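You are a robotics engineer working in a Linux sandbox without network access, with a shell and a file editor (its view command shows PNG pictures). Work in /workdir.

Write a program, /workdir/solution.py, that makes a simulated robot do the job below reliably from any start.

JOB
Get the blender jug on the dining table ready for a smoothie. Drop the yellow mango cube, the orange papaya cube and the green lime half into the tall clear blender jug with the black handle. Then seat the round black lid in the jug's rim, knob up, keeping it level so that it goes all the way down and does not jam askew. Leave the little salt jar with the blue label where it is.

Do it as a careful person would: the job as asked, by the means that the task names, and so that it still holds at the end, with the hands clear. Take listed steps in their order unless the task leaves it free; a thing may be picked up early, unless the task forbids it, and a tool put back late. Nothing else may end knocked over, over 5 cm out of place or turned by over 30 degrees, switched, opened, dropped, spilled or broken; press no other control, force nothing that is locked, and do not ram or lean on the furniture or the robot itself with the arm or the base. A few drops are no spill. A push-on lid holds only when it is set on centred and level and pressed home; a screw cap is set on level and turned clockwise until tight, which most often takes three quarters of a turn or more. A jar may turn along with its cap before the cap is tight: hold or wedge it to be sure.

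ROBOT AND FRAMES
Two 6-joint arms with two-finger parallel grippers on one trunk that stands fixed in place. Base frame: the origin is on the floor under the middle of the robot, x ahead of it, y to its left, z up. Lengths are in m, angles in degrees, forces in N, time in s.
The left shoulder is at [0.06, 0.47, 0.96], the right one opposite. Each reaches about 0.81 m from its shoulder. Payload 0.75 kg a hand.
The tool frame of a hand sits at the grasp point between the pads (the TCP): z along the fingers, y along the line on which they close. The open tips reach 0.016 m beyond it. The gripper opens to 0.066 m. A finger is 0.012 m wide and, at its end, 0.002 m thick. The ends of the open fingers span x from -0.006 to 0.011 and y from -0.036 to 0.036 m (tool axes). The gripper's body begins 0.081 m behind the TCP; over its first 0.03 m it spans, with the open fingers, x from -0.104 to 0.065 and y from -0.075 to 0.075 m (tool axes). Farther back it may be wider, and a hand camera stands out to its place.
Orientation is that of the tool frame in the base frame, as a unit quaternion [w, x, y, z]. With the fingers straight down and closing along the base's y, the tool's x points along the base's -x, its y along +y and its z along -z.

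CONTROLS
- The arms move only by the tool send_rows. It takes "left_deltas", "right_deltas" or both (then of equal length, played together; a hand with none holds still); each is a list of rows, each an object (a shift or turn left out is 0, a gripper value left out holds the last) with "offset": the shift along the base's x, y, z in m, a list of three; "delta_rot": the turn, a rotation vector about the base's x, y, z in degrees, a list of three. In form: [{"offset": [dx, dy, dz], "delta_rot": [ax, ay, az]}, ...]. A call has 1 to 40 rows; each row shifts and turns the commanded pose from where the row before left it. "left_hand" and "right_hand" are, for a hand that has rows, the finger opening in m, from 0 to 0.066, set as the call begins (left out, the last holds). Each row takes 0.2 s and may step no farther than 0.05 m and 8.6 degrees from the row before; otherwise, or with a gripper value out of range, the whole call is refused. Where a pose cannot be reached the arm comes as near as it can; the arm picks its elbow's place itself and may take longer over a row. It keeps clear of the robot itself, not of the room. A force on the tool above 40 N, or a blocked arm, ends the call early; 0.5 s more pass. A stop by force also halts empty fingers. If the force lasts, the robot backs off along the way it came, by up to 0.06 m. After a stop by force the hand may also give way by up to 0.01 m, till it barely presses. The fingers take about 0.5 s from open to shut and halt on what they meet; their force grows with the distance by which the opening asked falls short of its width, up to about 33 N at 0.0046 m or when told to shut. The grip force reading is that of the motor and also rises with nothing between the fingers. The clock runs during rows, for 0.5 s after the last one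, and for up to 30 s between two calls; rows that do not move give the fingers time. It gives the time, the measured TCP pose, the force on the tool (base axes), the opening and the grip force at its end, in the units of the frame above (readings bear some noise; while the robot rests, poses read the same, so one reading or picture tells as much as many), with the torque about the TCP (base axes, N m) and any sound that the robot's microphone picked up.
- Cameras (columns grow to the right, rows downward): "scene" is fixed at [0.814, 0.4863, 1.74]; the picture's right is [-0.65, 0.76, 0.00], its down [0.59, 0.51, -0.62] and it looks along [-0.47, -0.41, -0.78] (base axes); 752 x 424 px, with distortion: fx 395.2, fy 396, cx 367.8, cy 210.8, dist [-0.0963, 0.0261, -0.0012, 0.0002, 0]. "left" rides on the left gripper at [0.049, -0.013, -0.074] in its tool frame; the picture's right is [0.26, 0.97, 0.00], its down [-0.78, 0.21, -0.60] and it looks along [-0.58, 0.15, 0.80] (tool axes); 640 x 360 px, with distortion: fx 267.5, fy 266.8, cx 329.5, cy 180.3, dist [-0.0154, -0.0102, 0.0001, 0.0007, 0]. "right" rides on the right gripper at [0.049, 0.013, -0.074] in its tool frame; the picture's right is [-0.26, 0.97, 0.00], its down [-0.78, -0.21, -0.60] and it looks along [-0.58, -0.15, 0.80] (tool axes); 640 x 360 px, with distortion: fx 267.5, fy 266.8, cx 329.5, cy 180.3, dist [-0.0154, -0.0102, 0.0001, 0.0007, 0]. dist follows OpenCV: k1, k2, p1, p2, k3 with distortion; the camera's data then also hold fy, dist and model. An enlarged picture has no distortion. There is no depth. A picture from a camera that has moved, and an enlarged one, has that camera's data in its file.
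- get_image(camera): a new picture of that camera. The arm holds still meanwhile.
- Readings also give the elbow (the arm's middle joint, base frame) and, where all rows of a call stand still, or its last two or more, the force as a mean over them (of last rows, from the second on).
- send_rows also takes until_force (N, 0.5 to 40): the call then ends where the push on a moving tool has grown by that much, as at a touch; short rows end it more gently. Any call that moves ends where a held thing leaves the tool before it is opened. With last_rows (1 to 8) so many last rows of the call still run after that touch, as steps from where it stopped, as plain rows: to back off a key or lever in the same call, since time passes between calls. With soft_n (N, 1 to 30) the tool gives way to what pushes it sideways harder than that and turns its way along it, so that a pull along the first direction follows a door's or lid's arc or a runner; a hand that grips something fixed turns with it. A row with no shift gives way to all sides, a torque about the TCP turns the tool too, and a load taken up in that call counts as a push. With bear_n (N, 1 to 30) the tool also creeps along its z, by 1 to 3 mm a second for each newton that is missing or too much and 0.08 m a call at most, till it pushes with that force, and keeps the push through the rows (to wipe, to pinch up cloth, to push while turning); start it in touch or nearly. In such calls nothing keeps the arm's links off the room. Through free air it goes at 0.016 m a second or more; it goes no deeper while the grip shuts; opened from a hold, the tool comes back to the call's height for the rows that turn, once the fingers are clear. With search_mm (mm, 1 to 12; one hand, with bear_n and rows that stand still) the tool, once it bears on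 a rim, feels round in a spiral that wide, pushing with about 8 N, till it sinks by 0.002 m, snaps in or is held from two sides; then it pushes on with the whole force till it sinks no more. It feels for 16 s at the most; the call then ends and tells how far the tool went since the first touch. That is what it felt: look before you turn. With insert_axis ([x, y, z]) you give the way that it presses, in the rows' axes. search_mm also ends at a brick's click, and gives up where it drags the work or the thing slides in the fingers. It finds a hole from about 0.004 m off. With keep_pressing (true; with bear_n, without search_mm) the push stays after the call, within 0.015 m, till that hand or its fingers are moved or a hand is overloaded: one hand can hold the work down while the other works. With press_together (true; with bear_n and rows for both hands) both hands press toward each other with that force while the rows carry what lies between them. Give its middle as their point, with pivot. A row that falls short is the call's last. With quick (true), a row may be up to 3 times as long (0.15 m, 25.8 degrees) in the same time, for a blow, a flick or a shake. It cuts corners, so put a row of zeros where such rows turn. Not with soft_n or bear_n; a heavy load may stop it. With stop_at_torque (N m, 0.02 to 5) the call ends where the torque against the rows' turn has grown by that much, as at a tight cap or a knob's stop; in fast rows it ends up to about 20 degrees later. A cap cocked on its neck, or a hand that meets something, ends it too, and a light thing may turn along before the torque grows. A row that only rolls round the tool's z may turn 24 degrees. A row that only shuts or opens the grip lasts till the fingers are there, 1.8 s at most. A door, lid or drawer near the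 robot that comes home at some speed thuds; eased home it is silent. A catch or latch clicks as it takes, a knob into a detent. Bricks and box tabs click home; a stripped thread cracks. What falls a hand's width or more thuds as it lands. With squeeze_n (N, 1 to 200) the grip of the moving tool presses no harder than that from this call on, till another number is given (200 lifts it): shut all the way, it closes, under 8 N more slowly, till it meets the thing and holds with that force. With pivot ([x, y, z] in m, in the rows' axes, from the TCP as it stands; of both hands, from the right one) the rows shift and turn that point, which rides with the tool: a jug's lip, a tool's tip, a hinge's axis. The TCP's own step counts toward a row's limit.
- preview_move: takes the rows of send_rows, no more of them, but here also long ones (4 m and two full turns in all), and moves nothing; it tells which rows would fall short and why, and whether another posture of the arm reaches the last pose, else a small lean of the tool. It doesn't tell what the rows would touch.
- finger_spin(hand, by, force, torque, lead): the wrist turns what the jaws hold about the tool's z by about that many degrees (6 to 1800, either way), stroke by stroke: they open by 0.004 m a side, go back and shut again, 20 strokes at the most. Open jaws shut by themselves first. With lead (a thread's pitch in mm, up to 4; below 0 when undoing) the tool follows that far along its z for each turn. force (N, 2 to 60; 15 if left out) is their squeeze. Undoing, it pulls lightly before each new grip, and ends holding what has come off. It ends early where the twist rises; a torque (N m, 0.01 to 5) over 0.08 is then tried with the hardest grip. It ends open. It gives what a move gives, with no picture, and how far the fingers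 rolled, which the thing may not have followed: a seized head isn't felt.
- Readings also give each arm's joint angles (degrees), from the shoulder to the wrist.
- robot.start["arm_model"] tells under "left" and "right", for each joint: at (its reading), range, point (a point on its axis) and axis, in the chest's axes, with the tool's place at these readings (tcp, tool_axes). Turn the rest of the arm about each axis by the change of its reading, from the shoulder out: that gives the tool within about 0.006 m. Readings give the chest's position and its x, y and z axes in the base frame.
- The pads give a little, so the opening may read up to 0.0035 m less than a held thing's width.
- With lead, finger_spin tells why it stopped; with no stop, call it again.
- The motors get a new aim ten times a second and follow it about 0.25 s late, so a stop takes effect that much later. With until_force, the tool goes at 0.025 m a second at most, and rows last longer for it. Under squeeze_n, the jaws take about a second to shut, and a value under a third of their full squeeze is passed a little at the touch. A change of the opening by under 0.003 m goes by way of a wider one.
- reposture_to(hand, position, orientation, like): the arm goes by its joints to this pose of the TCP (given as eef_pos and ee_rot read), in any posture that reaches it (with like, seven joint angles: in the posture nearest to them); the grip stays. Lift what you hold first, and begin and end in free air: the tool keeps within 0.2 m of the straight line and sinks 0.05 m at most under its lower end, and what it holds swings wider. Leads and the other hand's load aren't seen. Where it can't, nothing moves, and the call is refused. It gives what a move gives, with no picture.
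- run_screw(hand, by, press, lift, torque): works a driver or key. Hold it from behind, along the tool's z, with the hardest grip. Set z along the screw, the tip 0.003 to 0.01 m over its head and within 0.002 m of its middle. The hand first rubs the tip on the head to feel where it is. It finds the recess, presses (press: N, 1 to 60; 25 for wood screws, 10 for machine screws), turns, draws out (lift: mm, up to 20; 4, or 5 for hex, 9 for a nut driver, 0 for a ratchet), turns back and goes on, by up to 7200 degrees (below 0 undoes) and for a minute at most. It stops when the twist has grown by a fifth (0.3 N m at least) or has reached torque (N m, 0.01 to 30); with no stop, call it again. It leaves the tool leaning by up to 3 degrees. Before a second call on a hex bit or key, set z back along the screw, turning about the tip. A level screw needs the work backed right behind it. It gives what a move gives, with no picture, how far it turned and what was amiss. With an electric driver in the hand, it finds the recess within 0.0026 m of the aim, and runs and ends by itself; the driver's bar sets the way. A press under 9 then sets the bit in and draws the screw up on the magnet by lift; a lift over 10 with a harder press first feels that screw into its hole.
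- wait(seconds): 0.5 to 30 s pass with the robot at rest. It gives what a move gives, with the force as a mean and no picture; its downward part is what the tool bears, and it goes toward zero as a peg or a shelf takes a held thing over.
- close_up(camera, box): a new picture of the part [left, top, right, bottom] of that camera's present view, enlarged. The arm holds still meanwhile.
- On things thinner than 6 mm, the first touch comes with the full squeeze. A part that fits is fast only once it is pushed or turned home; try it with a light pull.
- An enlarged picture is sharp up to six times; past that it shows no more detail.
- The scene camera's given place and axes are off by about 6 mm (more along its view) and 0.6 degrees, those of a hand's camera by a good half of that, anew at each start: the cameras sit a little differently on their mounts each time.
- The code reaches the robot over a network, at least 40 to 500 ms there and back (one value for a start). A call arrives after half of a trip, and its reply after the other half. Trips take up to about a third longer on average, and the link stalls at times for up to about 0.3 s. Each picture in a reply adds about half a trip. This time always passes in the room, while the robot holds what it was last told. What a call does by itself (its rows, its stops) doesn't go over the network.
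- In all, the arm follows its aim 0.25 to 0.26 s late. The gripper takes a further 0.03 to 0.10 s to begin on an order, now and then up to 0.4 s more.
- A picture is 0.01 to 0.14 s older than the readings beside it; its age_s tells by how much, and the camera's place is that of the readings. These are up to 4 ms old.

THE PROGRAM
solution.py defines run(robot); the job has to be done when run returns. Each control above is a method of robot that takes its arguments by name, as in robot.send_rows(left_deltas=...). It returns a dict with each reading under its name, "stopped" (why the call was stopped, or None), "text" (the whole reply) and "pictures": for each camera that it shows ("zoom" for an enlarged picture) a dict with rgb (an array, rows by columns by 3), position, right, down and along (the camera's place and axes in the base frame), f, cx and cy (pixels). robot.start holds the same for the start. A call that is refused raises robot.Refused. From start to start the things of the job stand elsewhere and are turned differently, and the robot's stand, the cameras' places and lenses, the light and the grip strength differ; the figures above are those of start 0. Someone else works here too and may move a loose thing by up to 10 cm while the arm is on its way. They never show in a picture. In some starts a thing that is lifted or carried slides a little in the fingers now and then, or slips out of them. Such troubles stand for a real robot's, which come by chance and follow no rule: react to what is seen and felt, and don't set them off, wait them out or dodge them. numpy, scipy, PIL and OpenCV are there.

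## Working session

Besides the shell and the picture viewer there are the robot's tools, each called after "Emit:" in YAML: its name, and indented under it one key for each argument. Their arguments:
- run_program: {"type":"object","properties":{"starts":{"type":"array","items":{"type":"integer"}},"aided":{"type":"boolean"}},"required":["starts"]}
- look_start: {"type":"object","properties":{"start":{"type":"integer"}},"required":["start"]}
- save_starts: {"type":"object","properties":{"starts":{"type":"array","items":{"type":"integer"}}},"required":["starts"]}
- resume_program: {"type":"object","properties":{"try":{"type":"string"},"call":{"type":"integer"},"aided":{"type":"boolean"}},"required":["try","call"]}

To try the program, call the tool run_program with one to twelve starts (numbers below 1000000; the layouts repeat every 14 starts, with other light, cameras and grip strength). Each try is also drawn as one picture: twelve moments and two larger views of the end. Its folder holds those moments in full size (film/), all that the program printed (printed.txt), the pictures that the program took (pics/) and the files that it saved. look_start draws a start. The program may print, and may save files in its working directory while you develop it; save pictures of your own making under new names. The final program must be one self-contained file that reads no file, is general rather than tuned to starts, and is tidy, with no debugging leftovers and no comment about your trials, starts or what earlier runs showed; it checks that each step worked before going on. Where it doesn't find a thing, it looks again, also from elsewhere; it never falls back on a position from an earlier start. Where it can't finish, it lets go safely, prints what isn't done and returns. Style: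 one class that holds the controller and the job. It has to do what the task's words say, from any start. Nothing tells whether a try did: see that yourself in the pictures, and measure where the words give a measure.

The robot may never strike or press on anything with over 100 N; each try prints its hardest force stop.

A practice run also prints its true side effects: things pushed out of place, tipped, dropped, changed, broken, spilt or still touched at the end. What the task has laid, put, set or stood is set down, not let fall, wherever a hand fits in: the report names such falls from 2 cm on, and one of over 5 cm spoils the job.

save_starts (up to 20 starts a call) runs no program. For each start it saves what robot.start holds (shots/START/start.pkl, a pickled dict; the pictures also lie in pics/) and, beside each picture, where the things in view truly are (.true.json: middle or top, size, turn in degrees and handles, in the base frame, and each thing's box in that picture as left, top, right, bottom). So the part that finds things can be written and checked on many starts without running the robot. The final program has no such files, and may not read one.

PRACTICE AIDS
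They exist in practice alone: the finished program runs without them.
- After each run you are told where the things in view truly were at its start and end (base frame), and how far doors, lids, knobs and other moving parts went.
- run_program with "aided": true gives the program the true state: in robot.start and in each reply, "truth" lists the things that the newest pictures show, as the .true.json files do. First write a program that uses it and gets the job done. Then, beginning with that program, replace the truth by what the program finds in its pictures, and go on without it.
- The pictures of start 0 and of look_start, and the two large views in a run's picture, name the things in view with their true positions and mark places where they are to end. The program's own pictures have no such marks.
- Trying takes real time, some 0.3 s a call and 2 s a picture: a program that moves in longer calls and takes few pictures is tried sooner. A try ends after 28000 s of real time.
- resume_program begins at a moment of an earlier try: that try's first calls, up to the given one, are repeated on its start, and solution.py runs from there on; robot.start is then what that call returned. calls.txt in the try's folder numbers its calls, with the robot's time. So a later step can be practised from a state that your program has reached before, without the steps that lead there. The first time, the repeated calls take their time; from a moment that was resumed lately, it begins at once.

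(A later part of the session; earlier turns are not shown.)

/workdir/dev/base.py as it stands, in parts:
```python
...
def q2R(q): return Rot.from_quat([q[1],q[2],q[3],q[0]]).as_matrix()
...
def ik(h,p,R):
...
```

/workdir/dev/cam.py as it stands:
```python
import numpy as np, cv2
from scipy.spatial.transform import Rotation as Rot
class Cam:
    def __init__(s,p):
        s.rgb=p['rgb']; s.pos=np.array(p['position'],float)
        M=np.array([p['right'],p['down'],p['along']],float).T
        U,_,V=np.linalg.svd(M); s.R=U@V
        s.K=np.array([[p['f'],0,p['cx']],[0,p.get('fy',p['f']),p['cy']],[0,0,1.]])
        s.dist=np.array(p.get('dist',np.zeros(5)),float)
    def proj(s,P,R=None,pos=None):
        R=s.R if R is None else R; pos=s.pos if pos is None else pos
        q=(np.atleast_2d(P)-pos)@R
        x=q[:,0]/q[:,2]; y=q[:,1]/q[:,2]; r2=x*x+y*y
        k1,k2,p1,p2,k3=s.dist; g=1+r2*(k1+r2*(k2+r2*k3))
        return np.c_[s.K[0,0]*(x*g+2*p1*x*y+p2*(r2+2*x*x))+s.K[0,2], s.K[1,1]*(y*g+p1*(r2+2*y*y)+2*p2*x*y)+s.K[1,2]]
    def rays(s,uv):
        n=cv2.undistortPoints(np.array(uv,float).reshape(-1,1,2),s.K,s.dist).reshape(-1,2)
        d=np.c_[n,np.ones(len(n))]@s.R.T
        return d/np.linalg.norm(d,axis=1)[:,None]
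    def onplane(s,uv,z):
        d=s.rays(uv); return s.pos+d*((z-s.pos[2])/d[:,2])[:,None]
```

View /workdir/pics/a.png

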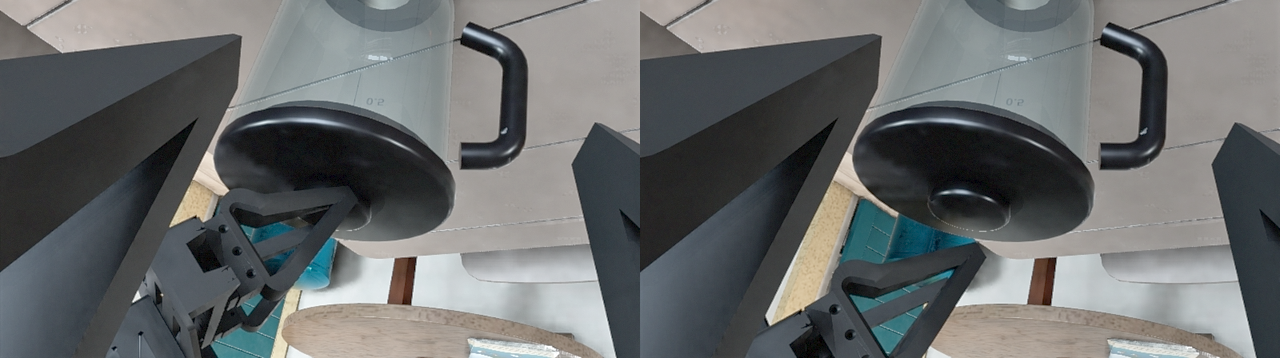

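```bash
cd /workdir; cat > dev/fric.py <<'EOF'
import pickle,numpy as np,sys
sys.path.insert(0,'dev')
from base import *
np.set_printoptions(linewidth=200,suppress=True,precision=2)
for run in sys.argv[1:]:
    L=pickle.load(open(f'runs/{run}/log.pkl','rb'))
    prev={}
    for t,r,x in L:
        if t.startswith('go'):
            h,p,R=x; qc=ik(h,p,R); qm=ik(h,np.array(r[h+'_eef_pos']),q2R(r[h+'_ee_rot']))
            j=np.array(r[h+'_joint angles'])[[0,1,3,4,5,6]]*([-1,1,1,-1,1,-1] if h=='left' else 1)
            if h in prev: print(h[0],f'{t[2:]:7s}',' '.join(f'{v:6.1f}' for v in qm/D),'|dq',' '.join(f'{v:5.1f}' for v in (qc-prev[h])/D),'|e',' '.join(f'{v:5.2f}' for v in (qm-qc)/D),'|ik-j',' '.join(f'{v:4.1f}' for v in (qm/D-j)[:3]))
            prev[h]=qc
EOF
python3 dev/fric.py 003_start7 | sed -n '1,4p;8,23p;26,50p'
```

```text
l low      -40.1   -0.1  125.2    0.3   54.2   -0.0 |dq   0.0   7.1   8.0   0.0 -15.1  -0.0 |e  0.01 -0.90  0.21  0.29  0.04 -0.03 |ik-j -0.0 -0.1  0.1
l settle   -40.3    0.5  125.5    0.3   53.4   -0.2 |dq  -0.2   0.5   0.3   0.0  -0.8  -0.2 |e -0.03 -0.82  0.17  0.30  0.01 -0.09 |ik-j -0.0 -0.0  0.2
l down     -40.4    6.4  128.8    0.3   44.1   -0.4 |dq   0.0   6.1   3.0   0.0  -9.2  -0.0 |e -0.15 -0.99  0.49  0.34 -0.15 -0.27 |ik-j  0.1 -0.2  0.1
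l probe    -40.5    6.7  129.0    0.4   43.5   -0.8 |dq   0.0   0.5   0.2   0.0  -0.6  -0.0 |e -0.20 -1.14  0.53  0.41 -0.14 -0.62 |ik-j  0.0 -0.2  0.2
l lift     -39.6   -0.1  125.0    1.3   55.5   -0.9 |dq   0.5 -10.0  -4.1   0.8  13.0  -0.6 |e  0.21  1.11  0.32  0.52  0.07 -0.10 |ik-j -0.1 -0.1  0.1
l up       -39.0  -21.1  109.0    0.3   73.5    0.5 |dq   0.4 -21.4 -15.4  -0.8  18.0   0.8 |e  0.35  1.46 -0.24  0.30  0.12  0.52 |ik-j  0.0 -0.0  0.1
l jug      -42.5   48.7   32.8    0.4   37.7    0.1 |dq  -3.5  70.1 -75.5   0.0 -36.7  -0.0 |e  0.32  1.19 -1.01  0.41  1.01  0.12 |ik-j  0.1 -0.2  0.3
l grip     -42.6   48.7   33.5    0.6   36.5   -0.2 |dq   0.0   0.0   0.0   0.0   0.0   0.0 |e  0.28  1.15 -0.25  0.62 -0.16 -0.17 |ik-j  0.0 -0.1  0.2
l back     -39.2  -14.7  101.3    0.5   83.8   -0.1 |dq   3.5 -63.7  68.2  -0.0  47.5   0.0 |e  0.14  1.44 -0.74  0.53 -0.38 -0.06 |ik-j -0.1 -0.1  0.2
l hover    -52.7   30.7   66.0    1.7   74.0   -7.1 |dq -13.7  47.1 -37.1   1.3 -10.0  -7.3 |e  0.35 -0.26  1.11  0.38 -0.18  0.19 |ik-j -0.0 -0.1  0.1
l low      -52.7   34.1   74.2    1.9   61.6   -7.5 |dq   0.0   3.4   8.7   0.1 -12.2  -0.3 |e  0.32 -0.34  0.51  0.53 -0.37  0.08 |ik-j -0.0 -0.1  0.2
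l settle   -53.1   34.4   74.1    1.9   61.7   -8.1 |dq  -0.5   0.2  -0.3   0.1   0.1  -0.6 |e  0.47 -0.18  0.72  0.44 -0.39  0.10 |ik-j -0.0 -0.1  0.1
l settle   -53.2   34.6   73.7    1.9   62.0   -8.0 |dq  -0.1   0.1  -0.7   0.0   0.6  -0.1 |e  0.49 -0.12  0.98  0.42 -0.71  0.28 |ik-j -0.0 -0.0  0.1
l settle   -53.4   34.6   73.2    2.0   62.4   -8.3 |dq  -0.0  -0.1  -0.2  -0.0   0.3  -0.0 |e  0.39 -0.02  0.68  0.52 -0.60 -0.00 |ik-j -0.1 -0.1  0.2
l down     -53.3   37.6   76.1    2.1   56.3   -8.5 |dq   0.0   3.3   3.2   0.1  -6.5  -0.2 |e  0.39 -0.28  0.37  0.49 -0.19  0.02 |ik-j -0.0 -0.1  0.1
l settle   -53.3   37.8   76.7    2.1   55.3   -8.4 |dq   0.1   0.1   0.8  -0.0  -0.9   0.1 |e  0.33 -0.24  0.26  0.45 -0.27  0.08 |ik-j -0.0 -0.1  0.1
l probe    -53.4   38.0   76.8    2.2   55.0   -8.5 |dq   0.0   0.3   0.2   0.0  -0.4  -0.0 |e  0.28 -0.24  0.19  0.58 -0.14 -0.04 |ik-j -0.1 -0.1  0.0
l probe    -53.4   38.0   76.9    2.3   54.9   -8.8 |dq   0.0   0.3   0.1   0.0  -0.4  -0.0 |e  0.27 -0.53  0.12  0.68  0.12 -0.35 |ik-j  0.0 -0.1  0.1
l probe    -53.4   38.0   76.9    2.4   54.8   -9.1 |dq   0.0   0.3   0.1   0.0  -0.4  -0.0 |e  0.24 -0.80  0.01  0.77  0.40 -0.63 |ik-j -0.0 -0.1  0.1
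l grip     -52.7   38.0   77.1    2.8   54.3   -8.7 |dq   0.0   0.0   0.0   0.0   0.0   0.0 |e  0.96 -0.78  0.15  1.16 -0.06 -0.22 |ik-j  0.0 -0.2  0.3
l jug      -43.0   49.1   31.9    0.9   38.1   -0.5 |dq  10.3  23.0 -18.2   0.0 -46.7  -0.0 |e -0.12  1.62 -1.84  0.88  1.39 -0.52 |ik-j  0.0 -0.2  0.2
l grip     -42.9   49.2   31.8    0.5   37.6   -0.4 |dq   0.0   0.0   0.0   0.0   0.0   0.0 |e -0.05  1.65 -1.92  0.48  0.87 -0.43 |ik-j -0.0 -0.1  0.1
l back     -52.8   37.6   31.8    0.6  100.6    0.2 |dq -10.3 -12.9  -0.4  -0.0  63.3   0.0 |e  0.34  3.02 -1.53  0.60  0.55  0.16 |ik-j -0.0  0.0 -0.2
l watch    -45.7   20.1   54.3    0.4   82.9    0.2 |dq   7.4 -17.4  22.5  -0.0 -18.1   0.0 |e  0.12  2.83 -1.49  0.38  0.94  0.23 |ik-j  0.0 -0.1  0.1
r low       37.3    4.2  131.1    3.8    3.5   -3.9 |dq   0.0  18.0  -3.9  -0.0 -14.1   0.0 |e  0.06 -0.55  1.24  3.75  0.13 -3.85 |ik-j -0.0 -0.1  0.1
r settle    37.2    4.8  129.4    2.6    4.1   -2.6 |dq  -0.2   0.6  -1.8   1.9   1.2  -2.1 |e  0.22 -0.52  1.26  0.72 -0.47 -0.58 |ik-j  0.0 -0.0  0.1
r down      37.1    9.3  129.9    2.9   -1.3   -2.9 |dq   0.0   4.6   1.5  -7.5  -6.1   7.5 |e  0.12 -0.63  0.29  8.50  0.22 -8.33 |ik-j  0.0 -0.1  0.1
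r settle    37.0    9.5  131.4   -1.8   -2.9    1.9 |dq   0.2   0.2   1.5   5.2  -1.8  -5.1 |e -0.16 -0.64  0.20 -1.40  0.36  1.51 |ik-j -0.1 -0.1  0.1
r grip      37.2    9.5  131.6    2.0   -3.3   -2.1 |dq   0.0   0.0   0.0   0.0   0.0   0.0 |e  0.03 -0.64  0.39  2.44 -0.01 -2.47 |ik-j -0.1 -0.1  0.1
r lift      37.2    3.9  129.7   -1.0    6.5    1.0 |dq   0.0  -7.7  -2.7   0.6  10.4  -0.6 |e -0.04  1.46  1.20 -1.18 -0.60  1.22 |ik-j -0.0 -0.1  0.1
r up        37.3   -9.9  107.7   -0.4   42.1    0.4 |dq   0.0 -13.6 -22.0  -0.2  35.7   0.2 |e  0.12  1.30  1.27 -0.41 -0.61  0.46 |ik-j  0.0 -0.1  0.1
r over      38.7   36.0   42.8   -0.2   60.3    0.3 |dq   1.4  47.4 -65.5  -0.0  18.1   0.1 |e  0.02 -0.19  1.83 -0.20 -0.55  0.32 |ik-j -0.0 -0.1  0.1
l side     -45.5   10.8  102.0    2.0   14.1   -1.7 |dq  -0.0  -8.6  46.7   0.0 -68.0  -0.0 |e  0.32  2.23 -0.48  2.03  0.18 -1.68 |ik-j  0.0 -0.1  0.2
l side2    -45.4   15.6  114.3    0.3  -15.0   -0.0 |dq   0.0   6.8  12.3  -0.0 -29.1   0.0 |e  0.33  0.21 -0.49  0.31  0.27 -0.03 |ik-j  0.1 -0.1  0.1
l watch    -45.6   17.6   56.0    0.5   81.6    0.2 |dq   0.0   1.8 -59.0  -0.0  97.2   0.0 |e  0.20  0.33  0.15  0.48 -0.30  0.23 |ik-j  0.0 -0.1  0.2
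```

Emit:
save_starts:
  starts: [20,21,22,23,24,25,26,27,28,29,30,31,32,33,34,35,36,37,38,39]

```text
shots/20: start.pkl, pics/000_scene.true.json, pics/000_right.true.json, pics/000_left.true.json
shots/21: start.pkl, pics/000_scene.true.json, pics/000_right.true.json, pics/000_left.true.json
shots/22: start.pkl, pics/000_scene.true.json, pics/000_right.true.json, pics/000_left.true.json
shots/23: start.pkl, pics/000_scene.true.json, pics/000_right.true.json, pics/000_left.true.json
shots/24: start.pkl, pics/000_scene.true.json, pics/000_right.true.json, pics/000_left.true.json
shots/25: start.pkl, pics/000_scene.true.json, pics/000_right.true.json, pics/000_left.true.json
shots/26: start.pkl, pics/000_scene.true.json, pics/000_right.true.json, pics/000_left.true.json
shots/27: start.pkl, pics/000_scene.true.json, pics/000_right.true.json, pics/000_left.true.json
shots/28: start.pkl, pics/000_scene.true.json, pics/000_right.true.json, pics/000_left.true.json
shots/29: start.pkl, pics/000_scene.true.json, pics/000_right.true.json, pics/000_left.true.json
shots/30: start.pkl, pics/000_scene.true.json, pics/000_right.true.json, pics/000_left.true.json
shots/31: start.pkl, pics/000_scene.true.json, pics/000_right.true.json, pics/000_left.true.json
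shots/32: start.pkl, pics/000_scene.true.json, pics/000_right.true.json, pics/000_left.true.json
shots/33: start.pkl, pics/000_scene.true.json, pics/000_right.true.json, pics/000_left.true.json
shots/34: start.pkl, pics/000_scene.true.json, pics/000_right.true.json, pics/000_left.true.json
shots/35: start.pkl, pics/000_scene.true.json, pics/000_right.true.json, pics/000_left.true.json
shots/36: start.pkl, pics/000_scene.true.json, pics/000_right.true.json, pics/000_left.true.json
shots/37: start.pkl, pics/000_scene.true.json, pics/000_right.true.json, pics/000_left.true.json
shots/38: start.pkl, pics/000_scene.true.json, pics/000_right.true.json, pics/000_left.true.json
shots/39: start.pkl, pics/000_scene.true.json, pics/000_right.true.json, pics/000_left.true.json
```

Emit:
save_starts:
  starts: [40,41,42,43,44,45,46,47,48,49,50,51,52,53,54,55,56,57,58,59]

```text
shots/40: start.pkl, pics/000_scene.true.json, pics/000_right.true.json, pics/000_left.true.json
shots/41: start.pkl, pics/000_scene.true.json, pics/000_right.true.json, pics/000_left.true.json
shots/42: start.pkl, pics/000_scene.true.json, pics/000_right.true.json, pics/000_left.true.json
shots/43: start.pkl, pics/000_scene.true.json, pics/000_right.true.json, pics/000_left.true.json
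shots/44: start.pkl, pics/000_scene.true.json, pics/000_right.true.json, pics/000_left.true.json
shots/45: start.pkl, pics/000_scene.true.json, pics/000_right.true.json, pics/000_left.true.json
shots/46: start.pkl, pics/000_scene.true.json, pics/000_right.true.json, pics/000_left.true.json
shots/47: start.pkl, pics/000_scene.true.json, pics/000_right.true.json, pics/000_left.true.json
shots/48: start.pkl, pics/000_scene.true.json, pics/000_right.true.json, pics/000_left.true.json
shots/49: start.pkl, pics/000_scene.true.json, pics/000_right.true.json, pics/000_left.true.json
shots/50: start.pkl, pics/000_scene.true.json, pics/000_right.true.json, pics/000_left.true.json
shots/51: start.pkl, pics/000_scene.true.json, pics/000_right.true.json, pics/000_left.true.json
shots/52: start.pkl, pics/000_scene.true.json, pics/000_right.true.json, pics/000_left.true.json
shots/53: start.pkl, pics/000_scene.true.json, pics/000_right.true.json, pics/000_left.true.json
shots/54: start.pkl, pics/000_scene.true.json, pics/000_right.true.json, pics/000_left.true.json
shots/55: start.pkl, pics/000_scene.true.json, pics/000_right.true.json, pics/000_left.true.json
shots/56: start.pkl, pics/000_scene.true.json, pics/000_right.true.json, pics/000_left.true.json
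shots/57: start.pkl, pics/000_scene.true.json, pics/000_right.true.json, pics/000_left.true.json
shots/58: start.pkl, pics/000_scene.true.json, pics/000_right.true.json, pics/000_left.true.json
shots/59: start.pkl, pics/000_scene.true.json, pics/000_right.true.json, pics/000_left.true.json
```

Emit:
save_starts:
  starts: [60,61,62,63,64,65,66,67,68,69,70,71,72,73,74,75,76,77,78,79]

```text
shots/60: start.pkl, pics/000_scene.true.json, pics/000_right.true.json, pics/000_left.true.json
shots/61: start.pkl, pics/000_scene.true.json, pics/000_right.true.json, pics/000_left.true.json
shots/62: start.pkl, pics/000_scene.true.json, pics/000_right.true.json, pics/000_left.true.json
shots/63: start.pkl, pics/000_scene.true.json, pics/000_right.true.json, pics/000_left.true.json
shots/64: start.pkl, pics/000_scene.true.json, pics/000_right.true.json, pics/000_left.true.json
shots/65: start.pkl, pics/000_scene.true.json, pics/000_right.true.json, pics/000_left.true.json
shots/66: start.pkl, pics/000_scene.true.json, pics/000_right.true.json, pics/000_left.true.json
shots/67: start.pkl, pics/000_scene.true.json, pics/000_right.true.json, pics/000_left.true.json
shots/68: start.pkl, pics/000_scene.true.json, pics/000_right.true.json, pics/000_left.true.json
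shots/69: start.pkl, pics/000_scene.true.json, pics/000_right.true.json, pics/000_left.true.json
shots/70: start.pkl, pics/000_scene.true.json, pics/000_right.true.json, pics/000_left.true.json
shots/71: start.pkl, pics/000_scene.true.json, pics/000_right.true.json, pics/000_left.true.json
shots/72: start.pkl, pics/000_scene.true.json, pics/000_right.true.json, pics/000_left.true.json
shots/73: start.pkl, pics/000_scene.true.json, pics/000_right.true.json, pics/000_left.true.json
shots/74: start.pkl, pics/000_scene.true.json, pics/000_right.true.json, pics/000_left.true.json
shots/75: start.pkl, pics/000_scene.true.json, pics/000_right.true.json, pics/000_left.true.json
shots/76: start.pkl, pics/000_scene.true.json, pics/000_right.true.json, pics/000_left.true.json
shots/77: start.pkl, pics/000_scene.true.json, pics/000_right.true.json, pics/000_left.true.json
shots/78: start.pkl, pics/000_scene.true.json, pics/000_right.true.json, pics/000_left.true.json
shots/79: start.pkl, pics/000_scene.true.json, pics/000_right.true.json, pics/000_left.true.json
```

```bash
cd /workdir; cat > dev/data.py <<'EOF'
import pickle, json, numpy as np, os
def start(i):
    s=pickle.load(open(f'/workdir/shots/{i}/start.pkl','rb')); T={}; B={}
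    for c in ['scene','left','right']:
        B[c]={}
        for t in json.load(open(f'/workdir/shots/{i}/pics/000_{c}.true.json'))['things']: T[t['name']]=t; B[c][t['name']]=t.get('box')
    return s,T,B
def jugaxis(t):
    y=np.radians(t['yaw']); return np.array(t['centre'][:2])-.0253*np.array([np.cos(y),np.sin(y)])
EOF
python3 -c "
import sys; sys.path.insert(0,'dev')
from data import *; from cam import *
import cv2
np.set_printoptions(linewidth=200,suppress=True,precision=2)
S={}; E=[]; C=[]; ims=[]
for i in range(80):
    s,T,B=start(i); c=Cam(s['pictures']['scene']); C.append(np.r_[c.pos,c.K[0,0]])
    miss=[n for n in ['mango chunk','papaya chunk','lime half','blender jug','blender lid'] if n not in B['scene']]
    if miss: print(i,'not in scene',miss)
    if i>=20:
        im=c.rgb[:,:,::-1].copy(); im=cv2.resize(im,(250,141),interpolation=cv2.INTER_AREA); cv2.putText(im,str(i),(4,16),0,.5,(0,255,255),1); ims.append(im)
    for cam in ('scene','left'):
      for n in ['mango chunk','papaya chunk','lime half']:
        b=B[cam].get(n)
        if b is None: continue
        rgb=s['pictures'][cam]['rgb']; hsv=cv2.cvtColor(rgb.astype(np.float32)/255,cv2.COLOR_RGB2HSV)
        u,v=(b[0]+b[2])//2,(b[1]+b[3])//2; x=np.median(hsv[max(0,v-2):v+3,max(0,u-2):u+3].reshape(-1,3),0)
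        if x[1]>.4 and x[2]>.12: S.setdefault((cam,n),[]).append(x)
        if cam=='scene': E.append(c.onplane([[(b[0]+b[2])/2,(b[1]+b[3])/2]],T[n]['centre'][2])[0,:2]-T[n]['centre'][:2])
for k,v in S.items(): print(k,len(v),np.percentile(v,[0,5,50,95,100],axis=0).T.tolist().__repr__()[:0],*np.percentile(v,[0,5,50,95,100],axis=0).T)
E=np.array(E)*1e3; print('scene err',E.mean(0),E.std(0),np.percentile(np.linalg.norm(E,axis=1),[50,90,100])); print(np.min(C,0),np.max(C,0))
cv2.imwrite('pics/a.png',np.vstack([np.hstack(ims[i:i+6]) for i in range(0,60,6)]))
"
```

```text
('scene', 'mango chunk') 80  [26.9  33.21 36.54 42.08 44.75] [0.72 0.77 0.85 0.89 0.98] [0.34 0.59 0.74 0.91 0.99]
('scene', 'papaya chunk') 80  [13.26 14.29 15.62 18.08 19.64] [0.76 0.8  0.85 0.89 0.96] [0.37 0.57 0.68 0.86 0.96]
('scene', 'lime half') 80  [73.78 81.81 87.93 94.82 96.92] [0.79 0.82 0.88 0.92 0.94] [0.15 0.18 0.28 0.41 0.54]
('left', 'mango chunk') 76  [32.39 34.95 38.13 42.31 45.19] [0.75 0.81 0.87 0.9  0.93] [0.57 0.62 0.76 0.92 0.96]
('left', 'papaya chunk') 73  [13.94 14.67 16.1  18.17 19.62] [0.75 0.8  0.84 0.88 0.9 ] [0.53 0.57 0.71 0.87 0.91]
('left', 'lime half') 72  [85.81 87.53 91.76 95.99 98.92] [0.75 0.8  0.86 0.9  0.92] [0.23 0.26 0.36 0.5  0.54]
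scene err [ 3.27 -0.4 ] [9.41 8.55] [10.33 20.68 36.29]
[  0.13  -0.81   1.58 377.9 ] [  1.29   0.71   2.13 531.8 ]
```

View /workdir/pics/a.png

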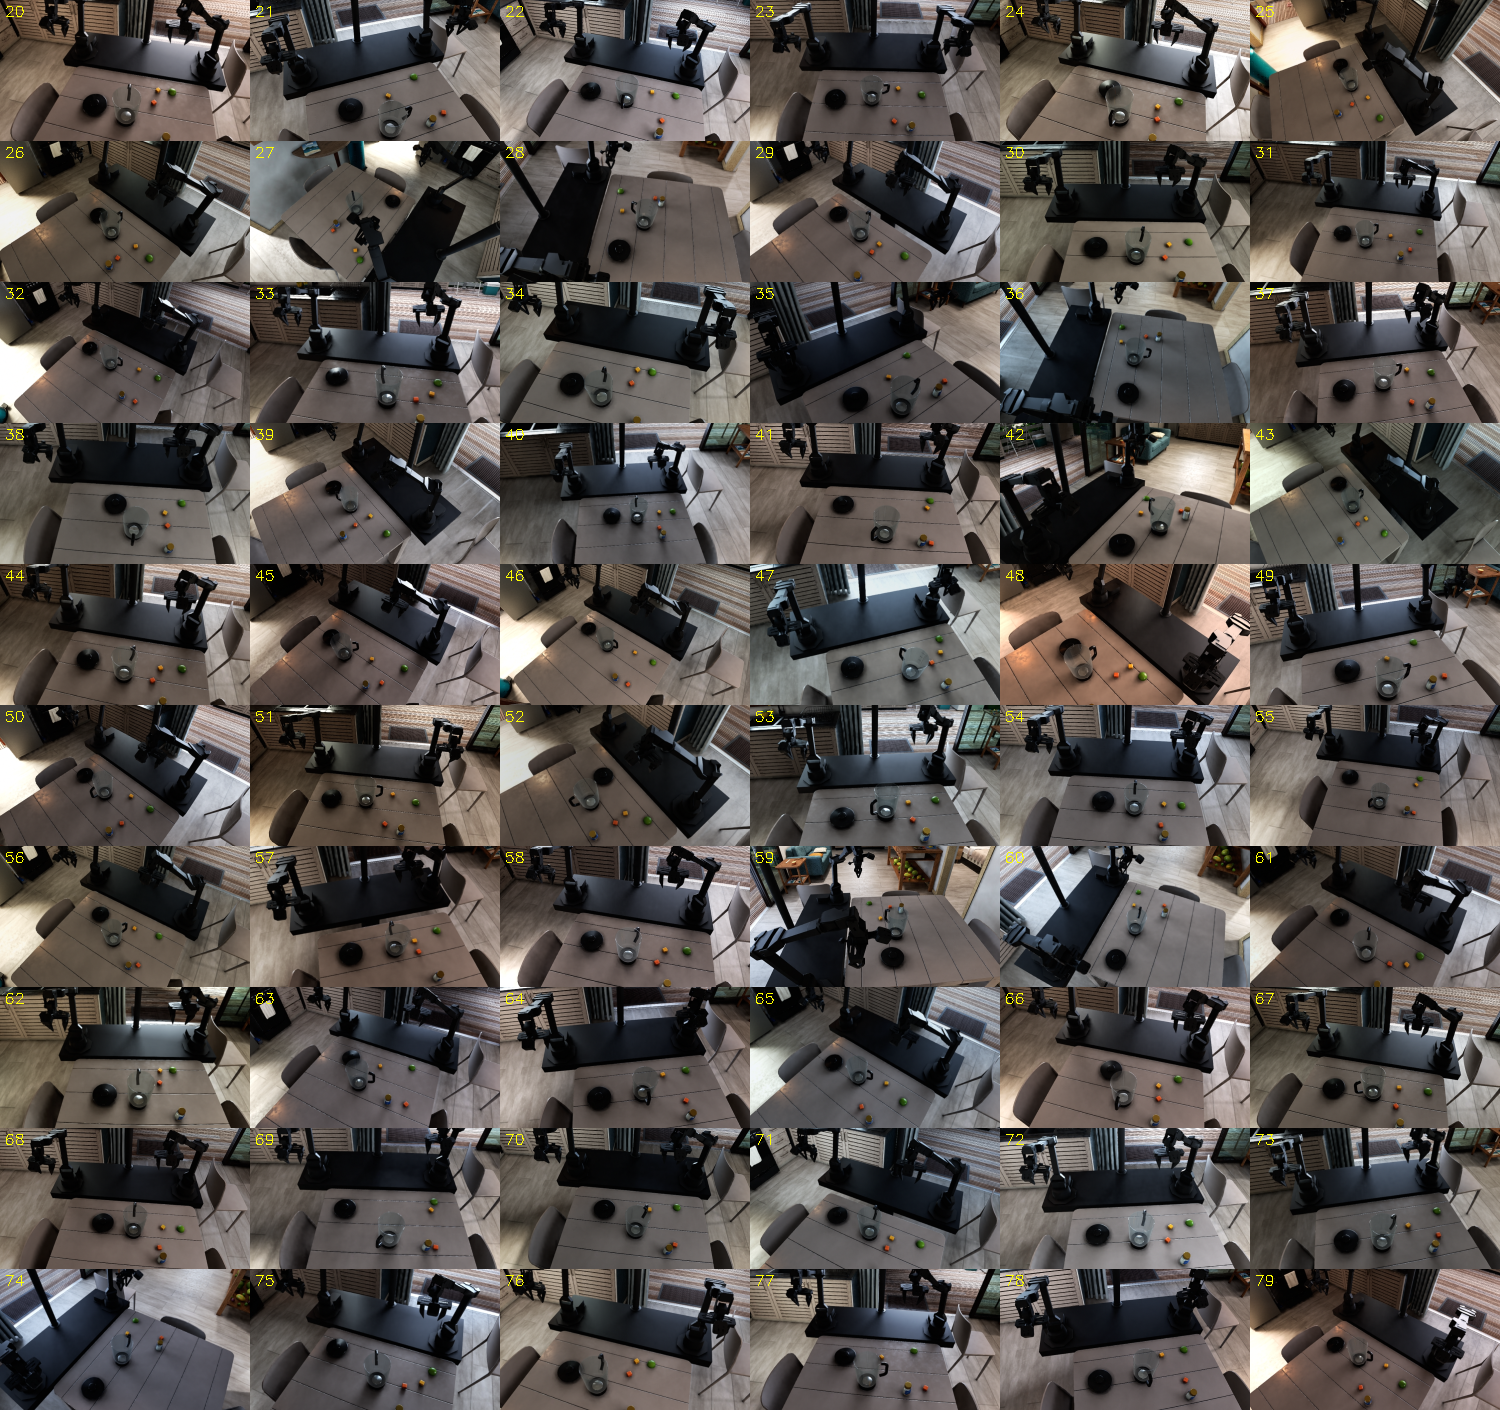

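```bash
cd /workdir; python3 -c "
import pickle,cv2,numpy as np,sys
sys.path.insert(0,'dev')
from cam import *; from base import *
g=lambda a:(255*(a[:,:,::-1]/255.)**0.5).astype(np.uint8)
L=pickle.load(open('runs/002_start0/log.pkl','rb'))
p=[r['pictures']['right'] for t,r in L if t=='pica'][0]
im=cv2.resize(g(p['rgb']),None,fx=2,fy=2,interpolation=cv2.INTER_CUBIC)
L=pickle.load(open('runs/003_start7/log.pkl','rb'))
P={t:r['pictures'] for t,r,x in L if t.startswith('pic')}
a=np.hstack([g(P['picf0']['left']['rgb']),g(P['picflift']['left']['rgb'])])
b=np.hstack([g(P['picl30']['right']['rgb']),g(P['picl0']['right']['rgb'])])
cv2.imwrite('pics/a.png',np.vstack([im,a,b]))
"
```

```text
(no output)
```

View /workdir/pics/a.png

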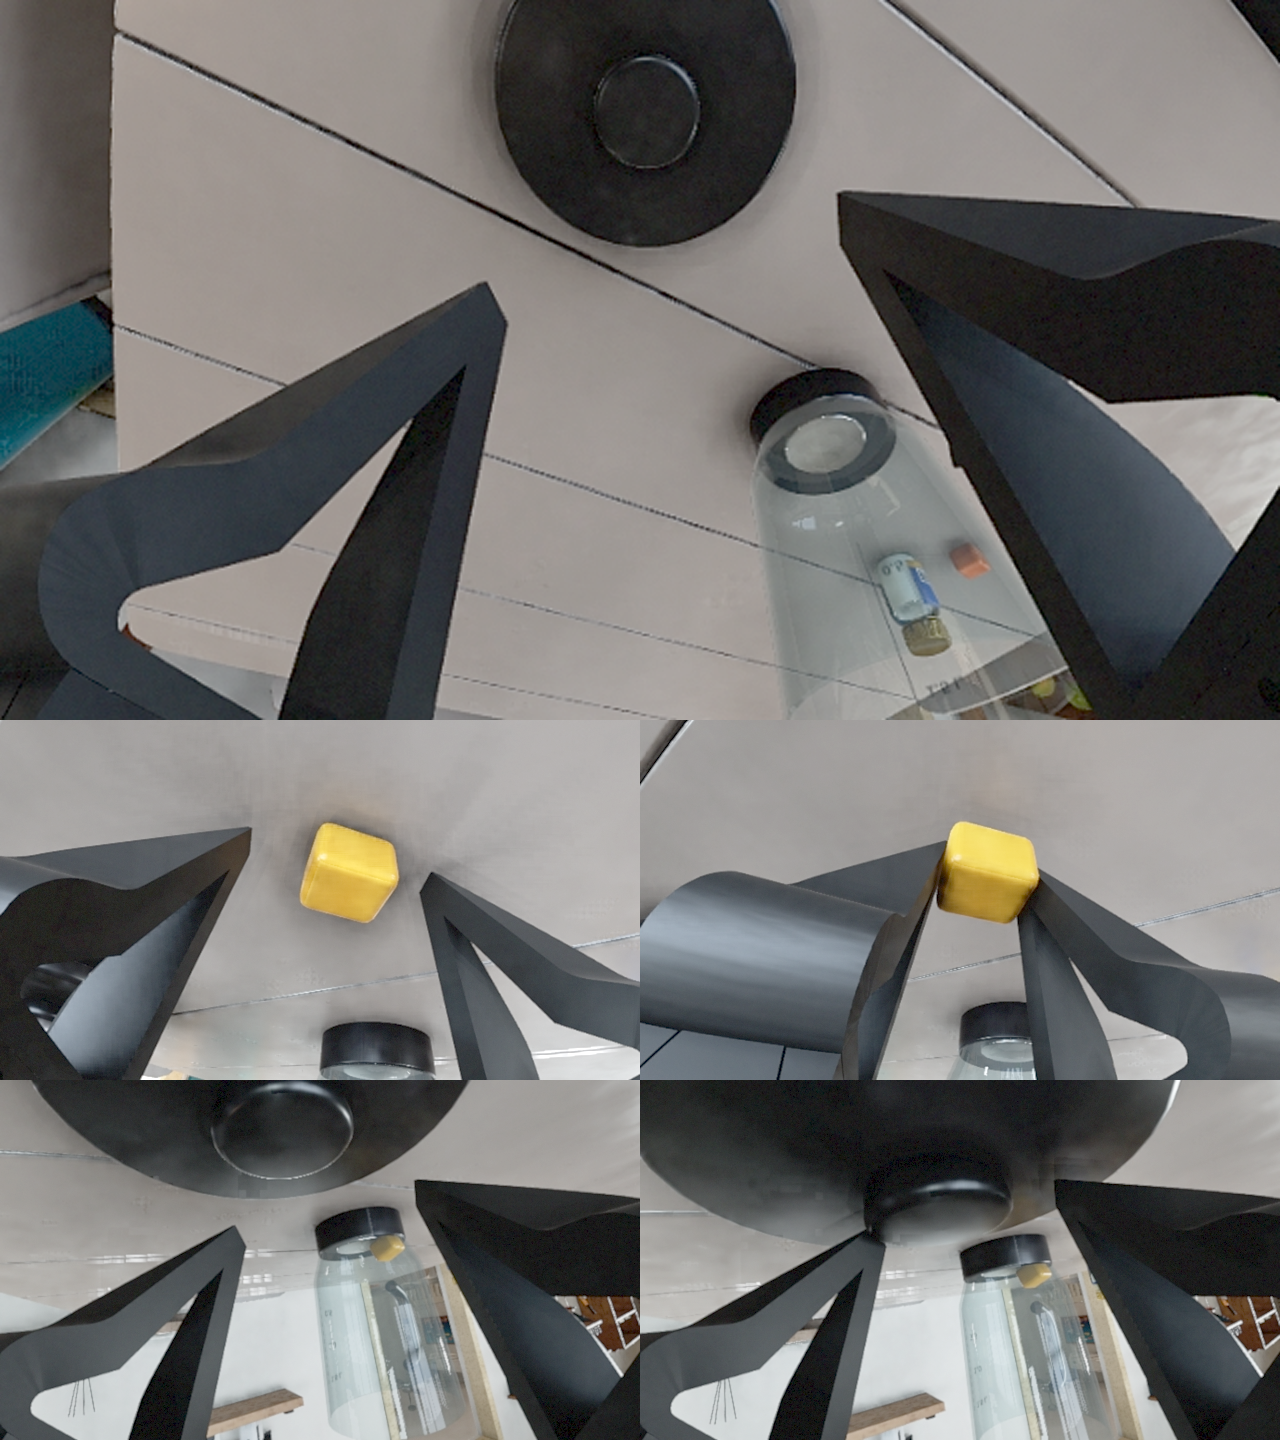

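```bash
mkdir -p /workdir/src; cd /workdir; cat > src/a_head.py <<'EOF'
"""Drops mango, papaya and lime into the blender jug and seats its lid.

The scene camera finds the things. Every grasp is then steered by the hand's
own camera, and the lid is steered into the rim by the other hand's camera and
the scene camera, each of which measures the lid against the jug in one picture.
Lengths are in metres and angles in radians.
"""
import heapq
import itertools

import cv2
import numpy as np
from scipy.spatial.transform import Rotation

DEG = np.pi / 180
UP = np.array([0.0, 0.0, 1.0])
HANDS = ("left", "right")
FRUITS = ("mango", "papaya", "lime")

EOF
cat > src/b_shapes.py <<'EOF'

# ---------------------------------------------------------------- shapes

def lathe(*profile, steps=72):
    """Points of a round part, from (radius, height) pairs."""
    a = np.arange(steps) * 2 * np.pi / steps
    return np.vstack([np.c_[r * np.cos(a), r * np.sin(a), np.full(steps, z)] for r, z in profile])


def rounded_box(size, radius):
    """Points of a box with round edges that stands on the origin."""
    ball = np.array([d for d in itertools.product((-1, 0, 1), repeat=3) if any(d)], float)
    ball *= radius / np.linalg.norm(ball, axis=1)[:, None]
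    corners = np.array(list(itertools.product((-1, 1), repeat=3))) * (np.array(size) / 2 - radius)
    return (corners[:, None] + ball).reshape(-1, 3) + UP * size[2] / 2


TABLE = 0.82  # nominal height; every close look measures it anew
JUG_HEIGHT, JUG_RADIUS = 0.205, 0.067
PLUG_DEPTH, LID_RADIUS, KNOB_MIDDLE, KNOB_WIDTH = 0.012, 0.072, 0.033, 0.050
CUBE = rounded_box((0.028, 0.025, 0.022), 0.003)
DOME = lathe(*[(0.027 * np.cos(a), 0.027 * np.sin(a)) for a in np.arange(0, 90, 10) * DEG], steps=36)
FOOT = lathe((0.050, 0.0), (0.050, 0.025))
GLASS = lathe((0.052, 0.025), (0.055, 0.04), (JUG_RADIUS, JUG_HEIGHT))
RIM = lathe((JUG_RADIUS, JUG_HEIGHT))
LID = [lathe((0.0605, 0.0), (0.0605, PLUG_DEPTH)),
       lathe((0.070, PLUG_DEPTH), (LID_RADIUS, 0.014), (LID_RADIUS, 0.018), (0.069, 0.022), (0.025, 0.027)),
       lathe((0.025, 0.027), (0.025, 0.036), (0.023, 0.039))]

EOF
cat > src/c_vision.py <<'EOF'

# ---------------------------------------------------------------- pictures

def unit(v):
    return v / np.linalg.norm(v, axis=-1, keepdims=True)


def turn(rotation_vector):
    return Rotation.from_rotvec(rotation_vector).as_matrix()


def place(pose, points):
    """Points of a shape in the base frame. A pose is a position, a lean about x and y, and a yaw."""
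    return points @ (turn([pose[3], pose[4], 0]) @ turn(UP * pose[5])).T + pose[:3]


def upright(position, yaw=0.0):
    return np.array([*position, 0.0, 0.0, yaw])


def make_view(picture):
    """A picture with its camera. 'hidden' marks the pixels that the robot itself covers."""
    u, _, v = np.linalg.svd(np.array([picture["right"], picture["down"], picture["along"]], float).T)
    rgb = np.asarray(picture["rgb"], np.float32)
    return {"rgb": rgb, "origin": np.array(picture["position"], float), "axes": u @ v,
            "f": np.array([picture["f"], picture.get("fy", picture["f"])], float),
            "centre": np.array([picture["cx"], picture["cy"]], float),
            "dist": np.array(picture.get("dist", np.zeros(5)), float),
            "log": np.log(cv2.GaussianBlur(rgb, (0, 0), 0.8) + 20),
            "hidden": np.zeros(rgb.shape[:2], np.uint8)}


def depth(view, points):
    return (points - view["origin"]) @ view["axes"][:, 2]


def project(view, points):
    p = (points - view["origin"]) @ view["axes"]
    x, y = np.moveaxis(p[..., :2] / np.maximum(p[..., 2:], 1e-3), -1, 0)
    k1, k2, p1, p2, k3 = view["dist"]
    r2 = np.minimum(x * x + y * y, 2.5)
    radial = 1 + r2 * (k1 + r2 * (k2 + r2 * k3))
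    xy = np.clip(x * y, -1.5, 1.5)
    bent = np.stack([x * radial + 2 * p1 * xy + p2 * (r2 + 2 * np.minimum(x * x, r2)),
                     y * radial + 2 * p2 * xy + p1 * (r2 + 2 * np.minimum(y * y, r2))], -1)
    return bent * view["f"] + view["centre"]


def sight_line(view, pixel):
    normalised = ((np.array(pixel, float) - view["centre"]) / view["f"]).reshape(1, 1, 2)
    return unit(view["axes"] @ [*cv2.undistortPoints(normalised, np.eye(3), view["dist"]).ravel(), 1.0])


def on_level(view, pixel, height):
    """Where a pixel's line of sight meets a level plane, or None."""
    line = sight_line(view, pixel)
    return view["origin"] + line * (height - view["origin"][2]) / line[2] if line[2] < -0.05 else None


def pixel_size(view, point):
    return max(depth(view, point), 0.03) / view["f"][0]


def sample(image, pixels):
    """Interpolated values at an array of rows by columns of pixel places."""
    return cv2.remap(image, np.clip(pixels, -1e4, 1e4).astype(np.float32), None, cv2.INTER_LINEAR,
                     borderMode=cv2.BORDER_REPLICATE)


def visible(view, pixels, border=2):
    height, width = view["hidden"].shape
    u, v = np.moveaxis(np.rint(np.clip(pixels, -1e4, 1e4)).astype(int), -1, 0)
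    inside = (u >= border) & (u < width - border) & (v >= border) & (v < height - border)
    return inside & (view["hidden"][np.clip(v, 0, height - 1), np.clip(u, 0, width - 1)] == 0)


def paint(view, mask, points, grow=0):
    """Fills the convex outline of the points into the mask."""
    points = points[depth(view, points) > 0.005]
    if len(points) >= 3:
        hull = cv2.convexHull(np.clip(project(view, points), -5000, 5000).astype(np.int32))
        cv2.fillConvexPoly(mask, hull, 1)
        if grow:
            cv2.polylines(mask, [hull], True, 1, 2 * int(grow) + 1)
    return mask


def outline(view, parts, pose, count):
    """Points of a shape that lie on its outline in the view, and the outward directions in the picture."""
    hulls = []
    for part in parts:
        part = part[depth(view, place(pose, part)) > 0.005]
        if len(part) >= 3:
            seen = (place(pose, part) - view["origin"]) @ view["axes"]
            ring = part[cv2.convexHull((1e3 * seen[:, :2] / seen[:, 2:]).astype(np.float32), returnPoints=False)[:, 0]]
            hulls.append((ring, project(view, place(pose, ring))))
    points, normals = [np.zeros((0, 3))], [np.zeros((0, 2))]
    for i, (ring, pixels) in enumerate(hulls):
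        sides = np.roll(pixels, -1, 0) - pixels
        lengths = np.clip(np.linalg.norm(sides, axis=1), 1e-6, view["rgb"].shape[0])
        at = np.interp((np.arange(count) + 0.5) / count * lengths.sum(), np.r_[0, np.cumsum(lengths)],
                       np.arange(len(ring) + 1))
        side = at.astype(int)
        on_ring = ring[side] + (np.roll(ring, -1, 0) - ring)[side] * (at - side)[:, None]
        free = np.ones(count, bool)
        for _, other in hulls[:i] + hulls[i + 1:]:
            other = other.astype(np.float32)
            free &= [cv2.pointPolygonTest(other, tuple(p), False) < 0 for p in project(view, place(pose, on_ring))]
        points.append(on_ring[free])
        normals.append(unit(sides[side][free] @ [[0, -1], [1, 0]] + 1e-9))
    return np.vstack(points), np.vstack(normals)


def edge_strength(view, kind, pixels, normals, reach):
    """How well each place along each normal shows an edge of that kind, from 0 to about 1."""
    steps = np.arange(-reach - 1, reach + 2)
    along = normals @ [[0, 1], [-1, 0]]
    spots = pixels[:, None] + steps[:, None] * normals[:, None]
    spread = (-4, -2, 0, 2, 4) if kind == "glass" else (-1, 0, 1)
    profile = np.mean([sample(view["log"], spots + k * along[:, None]) for k in spread], axis=0)
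    slope = profile[:, 2:] - profile[:, :-2]
    if kind == "black":
        strength = slope.mean(-1) / 0.25
    elif kind == "glass":
        strength = np.hypot(slope.mean(-1) / 0.06, (slope[..., 0] - slope[..., 1]) / 0.025)
    else:
        strength = (slope[..., 2] - slope[..., 1 if kind == "lime" else 0]) / 0.3
    return np.log1p(np.maximum(strength, 0)) * visible(view, spots[:, 1:-1])


def fit_edges(view, edges, pose, sigma, reach):
    """Refines a pose till the shape's edges lie on the picture's.

    edges(pose) lists (kind, points, normals); sigma is the prior spread of each number of the pose and
    reach the farthest that an edge is sought, in pixels. Gives the pose, its covariance and, for each
    group of edges, how many of its points are in view and how many of those found their edge.
    """
    prior, pose = np.array(pose, float), np.array(pose, float)
    stiffness = np.diag(1 / np.square(sigma))
    covariance, support = np.linalg.inv(stiffness), []
    for span in np.rint(np.geomspace(max(reach, 4), 3, 5)).astype(int):
        groups = edges(pose)
        points, normals = (np.vstack([g[k] for g in groups]) for k in (1, 2))
        group = np.repeat(np.arange(len(groups)), [len(g[1]) for g in groups])
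        pixels = project(view, place(pose, points))
        shown = visible(view, pixels)
        if shown.sum() < 8:
            return pose, np.linalg.inv(stiffness), [(0, 0)] * len(groups)
        strength = np.vstack([edge_strength(view, g[0], pixels[group == i], g[2], span)
                              for i, g in enumerate(groups) if len(g[1])])
        jacobian = np.stack([((project(view, place(pose + 1e-5 * e, points)) - pixels) * normals).sum(1) / 1e-5
                             for e in np.eye(6)], 1)
        before, middle, after = strength[:, :-2], strength[:, 1:-1], strength[:, 2:]
        peak = (middle >= before) & (middle > after) & (middle > 0.15) & shown[:, None]
        offsets = np.arange(1 - span, span) + (after - before) / np.maximum(2 * (2 * middle - before - after), 1e-6)
        step, rows = np.zeros(6), np.arange(len(points))
        for width in np.geomspace(span * 0.7, max(span * 0.25, 1.0), 4):
            miss = offsets - (jacobian @ step)[:, None]
            best = np.argmax(peak * middle / (1 + (miss / width) ** 2), axis=1)
            weight = peak[rows, best] * np.minimum(middle[rows, best], 1) / (1 + (miss[rows, best] / width) ** 2) ** 2
            weighted = jacobian.T * weight / (2 * width) ** 2
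            covariance = np.linalg.inv(weighted @ jacobian + stiffness)
            step = covariance @ (weighted @ np.where(weight > 0, offsets[rows, best], 0) + stiffness @ (prior - pose))
        pose += step
        found = peak[rows, best] & (np.abs(miss[rows, best]) < 1.5) & (middle[rows, best] > 0.3)
        support = [(int(shown[group == i].sum()), int(found[group == i].sum())) for i in range(len(groups))]
    return pose, covariance, support


def lid_edges(view):
    return lambda pose: [("black", *outline(view, LID, pose, 120))]


def jug_edges(view):
    return lambda pose: [("black", *outline(view, [FOOT], pose, 60)), ("glass", *outline(view, [GLASS], pose, 120)),
                         ("glass", *outline(view, [RIM], pose, 60))]

EOF
cat > dev/lib.py <<'EOF'
import glob,pickle,sys,json
sys.path.insert(0,'/workdir/dev')
for f in sorted(glob.glob('/workdir/src/[a-y]_*.py')): exec(compile(open(f).read(),f,'exec'))
from data import *
np.set_printoptions(linewidth=200,suppress=True,precision=2)
def bgr(view,g=.6): return np.ascontiguousarray((255*(view['rgb'][:,:,::-1]/255.)**g).astype(np.uint8))
def draw(im,view,groups,pose,k=1,col=(0,255,255),nrm=0):
    for g in groups:
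        for u,n in zip(project(view,place(pose,g[1])),g[2]):
            if np.abs(u).max()<3000:
                q=(u+.5)*k-.5; cv2.circle(im,(int(q[0]*16),int(q[1]*16)),12,col,-1,cv2.LINE_AA,4)
                if nrm: cv2.line(im,tuple(q.astype(int)),tuple((q+nrm*n).astype(int)),(0,0,255))
    return im
def grid(ims,n,size=None,out='/workdir/pics/a.png'):
    size=size or ims[0].shape[1::-1]; ims=[cv2.resize(i,size,interpolation=cv2.INTER_AREA) for i in ims]
    ims+=[np.zeros_like(ims[0])]*(-len(ims)%n)
    cv2.imwrite(out,np.vstack([np.hstack(ims[i:i+n]) for i in range(0,len(ims),n)]))
def truthof(r): return {t['name']:t for t in r.get('truth',[])}
EOF
cat > dev/t1.py <<'EOF'
from lib import *
def get(run,tag,k=0):
    L=pickle.load(open(f'/workdir/runs/{run}/log.pkl','rb')); r=[x[1] for x in L if x[0]==tag][k]
    return make_view(list(r['pictures'].values())[0]),truthof(r)
ims=[]
for run,tag,k,what,d in [('002_start0','zoomjug',0,'j',0),('002_start0','zoomlid',0,'l',0),('003_start7','zoomscenefdrop',0,'j',0),('003_start7','zoomleftwatch',0,'j',0),('003_start7','zoomleftside',0,'l',0),('004_start7','zoomleftend',0,'l',0)]:
    v,T=get(run,tag,k)
    if what=='j': p0=upright([*jugaxis(T['blender jug']),.82]); E=jug_edges(v)
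    else: t=T['blender lid']; p0=upright([*t['centre'][:2],t['centre'][2]-.0195]); E=lid_edges(v)
    best=None
    ps=pixel_size(v,p0[:3])
    for a in np.arange(-3,4)*.008:
      for b in np.arange(-3,4)*.008:
        p=p0.copy(); p[:3]+=v['axes'][:,0]*a+v['axes'][:,1]*b
        p,C,s=fit_edges(v,E,p,[.02,.02,.02,.05,.05,.01],int(.007/ps))
        sc=sum(x[1] for x in s)
        if best is None or sc>best[0]: best=(sc,p,s,C)
    sc,p,s,C=best; print(tag,(p-p0)[:3]*1e3,p[3:5]/DEG,s,np.sqrt(np.diag(C))[:5]*[1e3,1e3,1e3,57,57])
    ims.append(draw(bgr(v),v,E(p),p))
grid(ims,2,(752,421))
EOF
cd dev; time python3 t1.py
```

```text
zoomjug [ 1.27  5.15 25.17] [-0.27  0.41] [(60, 30), (120, 89), (60, 53)] [0.54 0.72 1.24 0.15 0.15]
zoomlid [ 1.56  3.13 21.47] [-2.37  0.77] [(120, 95)] [1.32 2.2  2.81 0.38 0.42]
zoomscenefdrop [-4.97 13.75  9.52] [ 1.33 -0.61] [(60, 34), (120, 89), (60, 45)] [0.98 1.89 3.12 0.22 0.21]
zoomleftwatch [ 6.75  9.23 -2.15] [ 0.62 -1.01] [(60, 20), (120, 90), (60, 49)] [0.83 0.72 0.49 0.2  0.27]
zoomleftside [ 15.75 -13.08  -6.59] [-0.02 -3.06] [(185, 95)] [1.29 1.44 0.49 0.43 0.35]
zoomleftend [-4.18 11.42  2.3 ] [ 2.14 -1.51] [(127, 117)] [0.88 0.84 0.65 0.31 0.31]
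real	0m4.325s
user	0m4.245s
sys	0m0.167s
```

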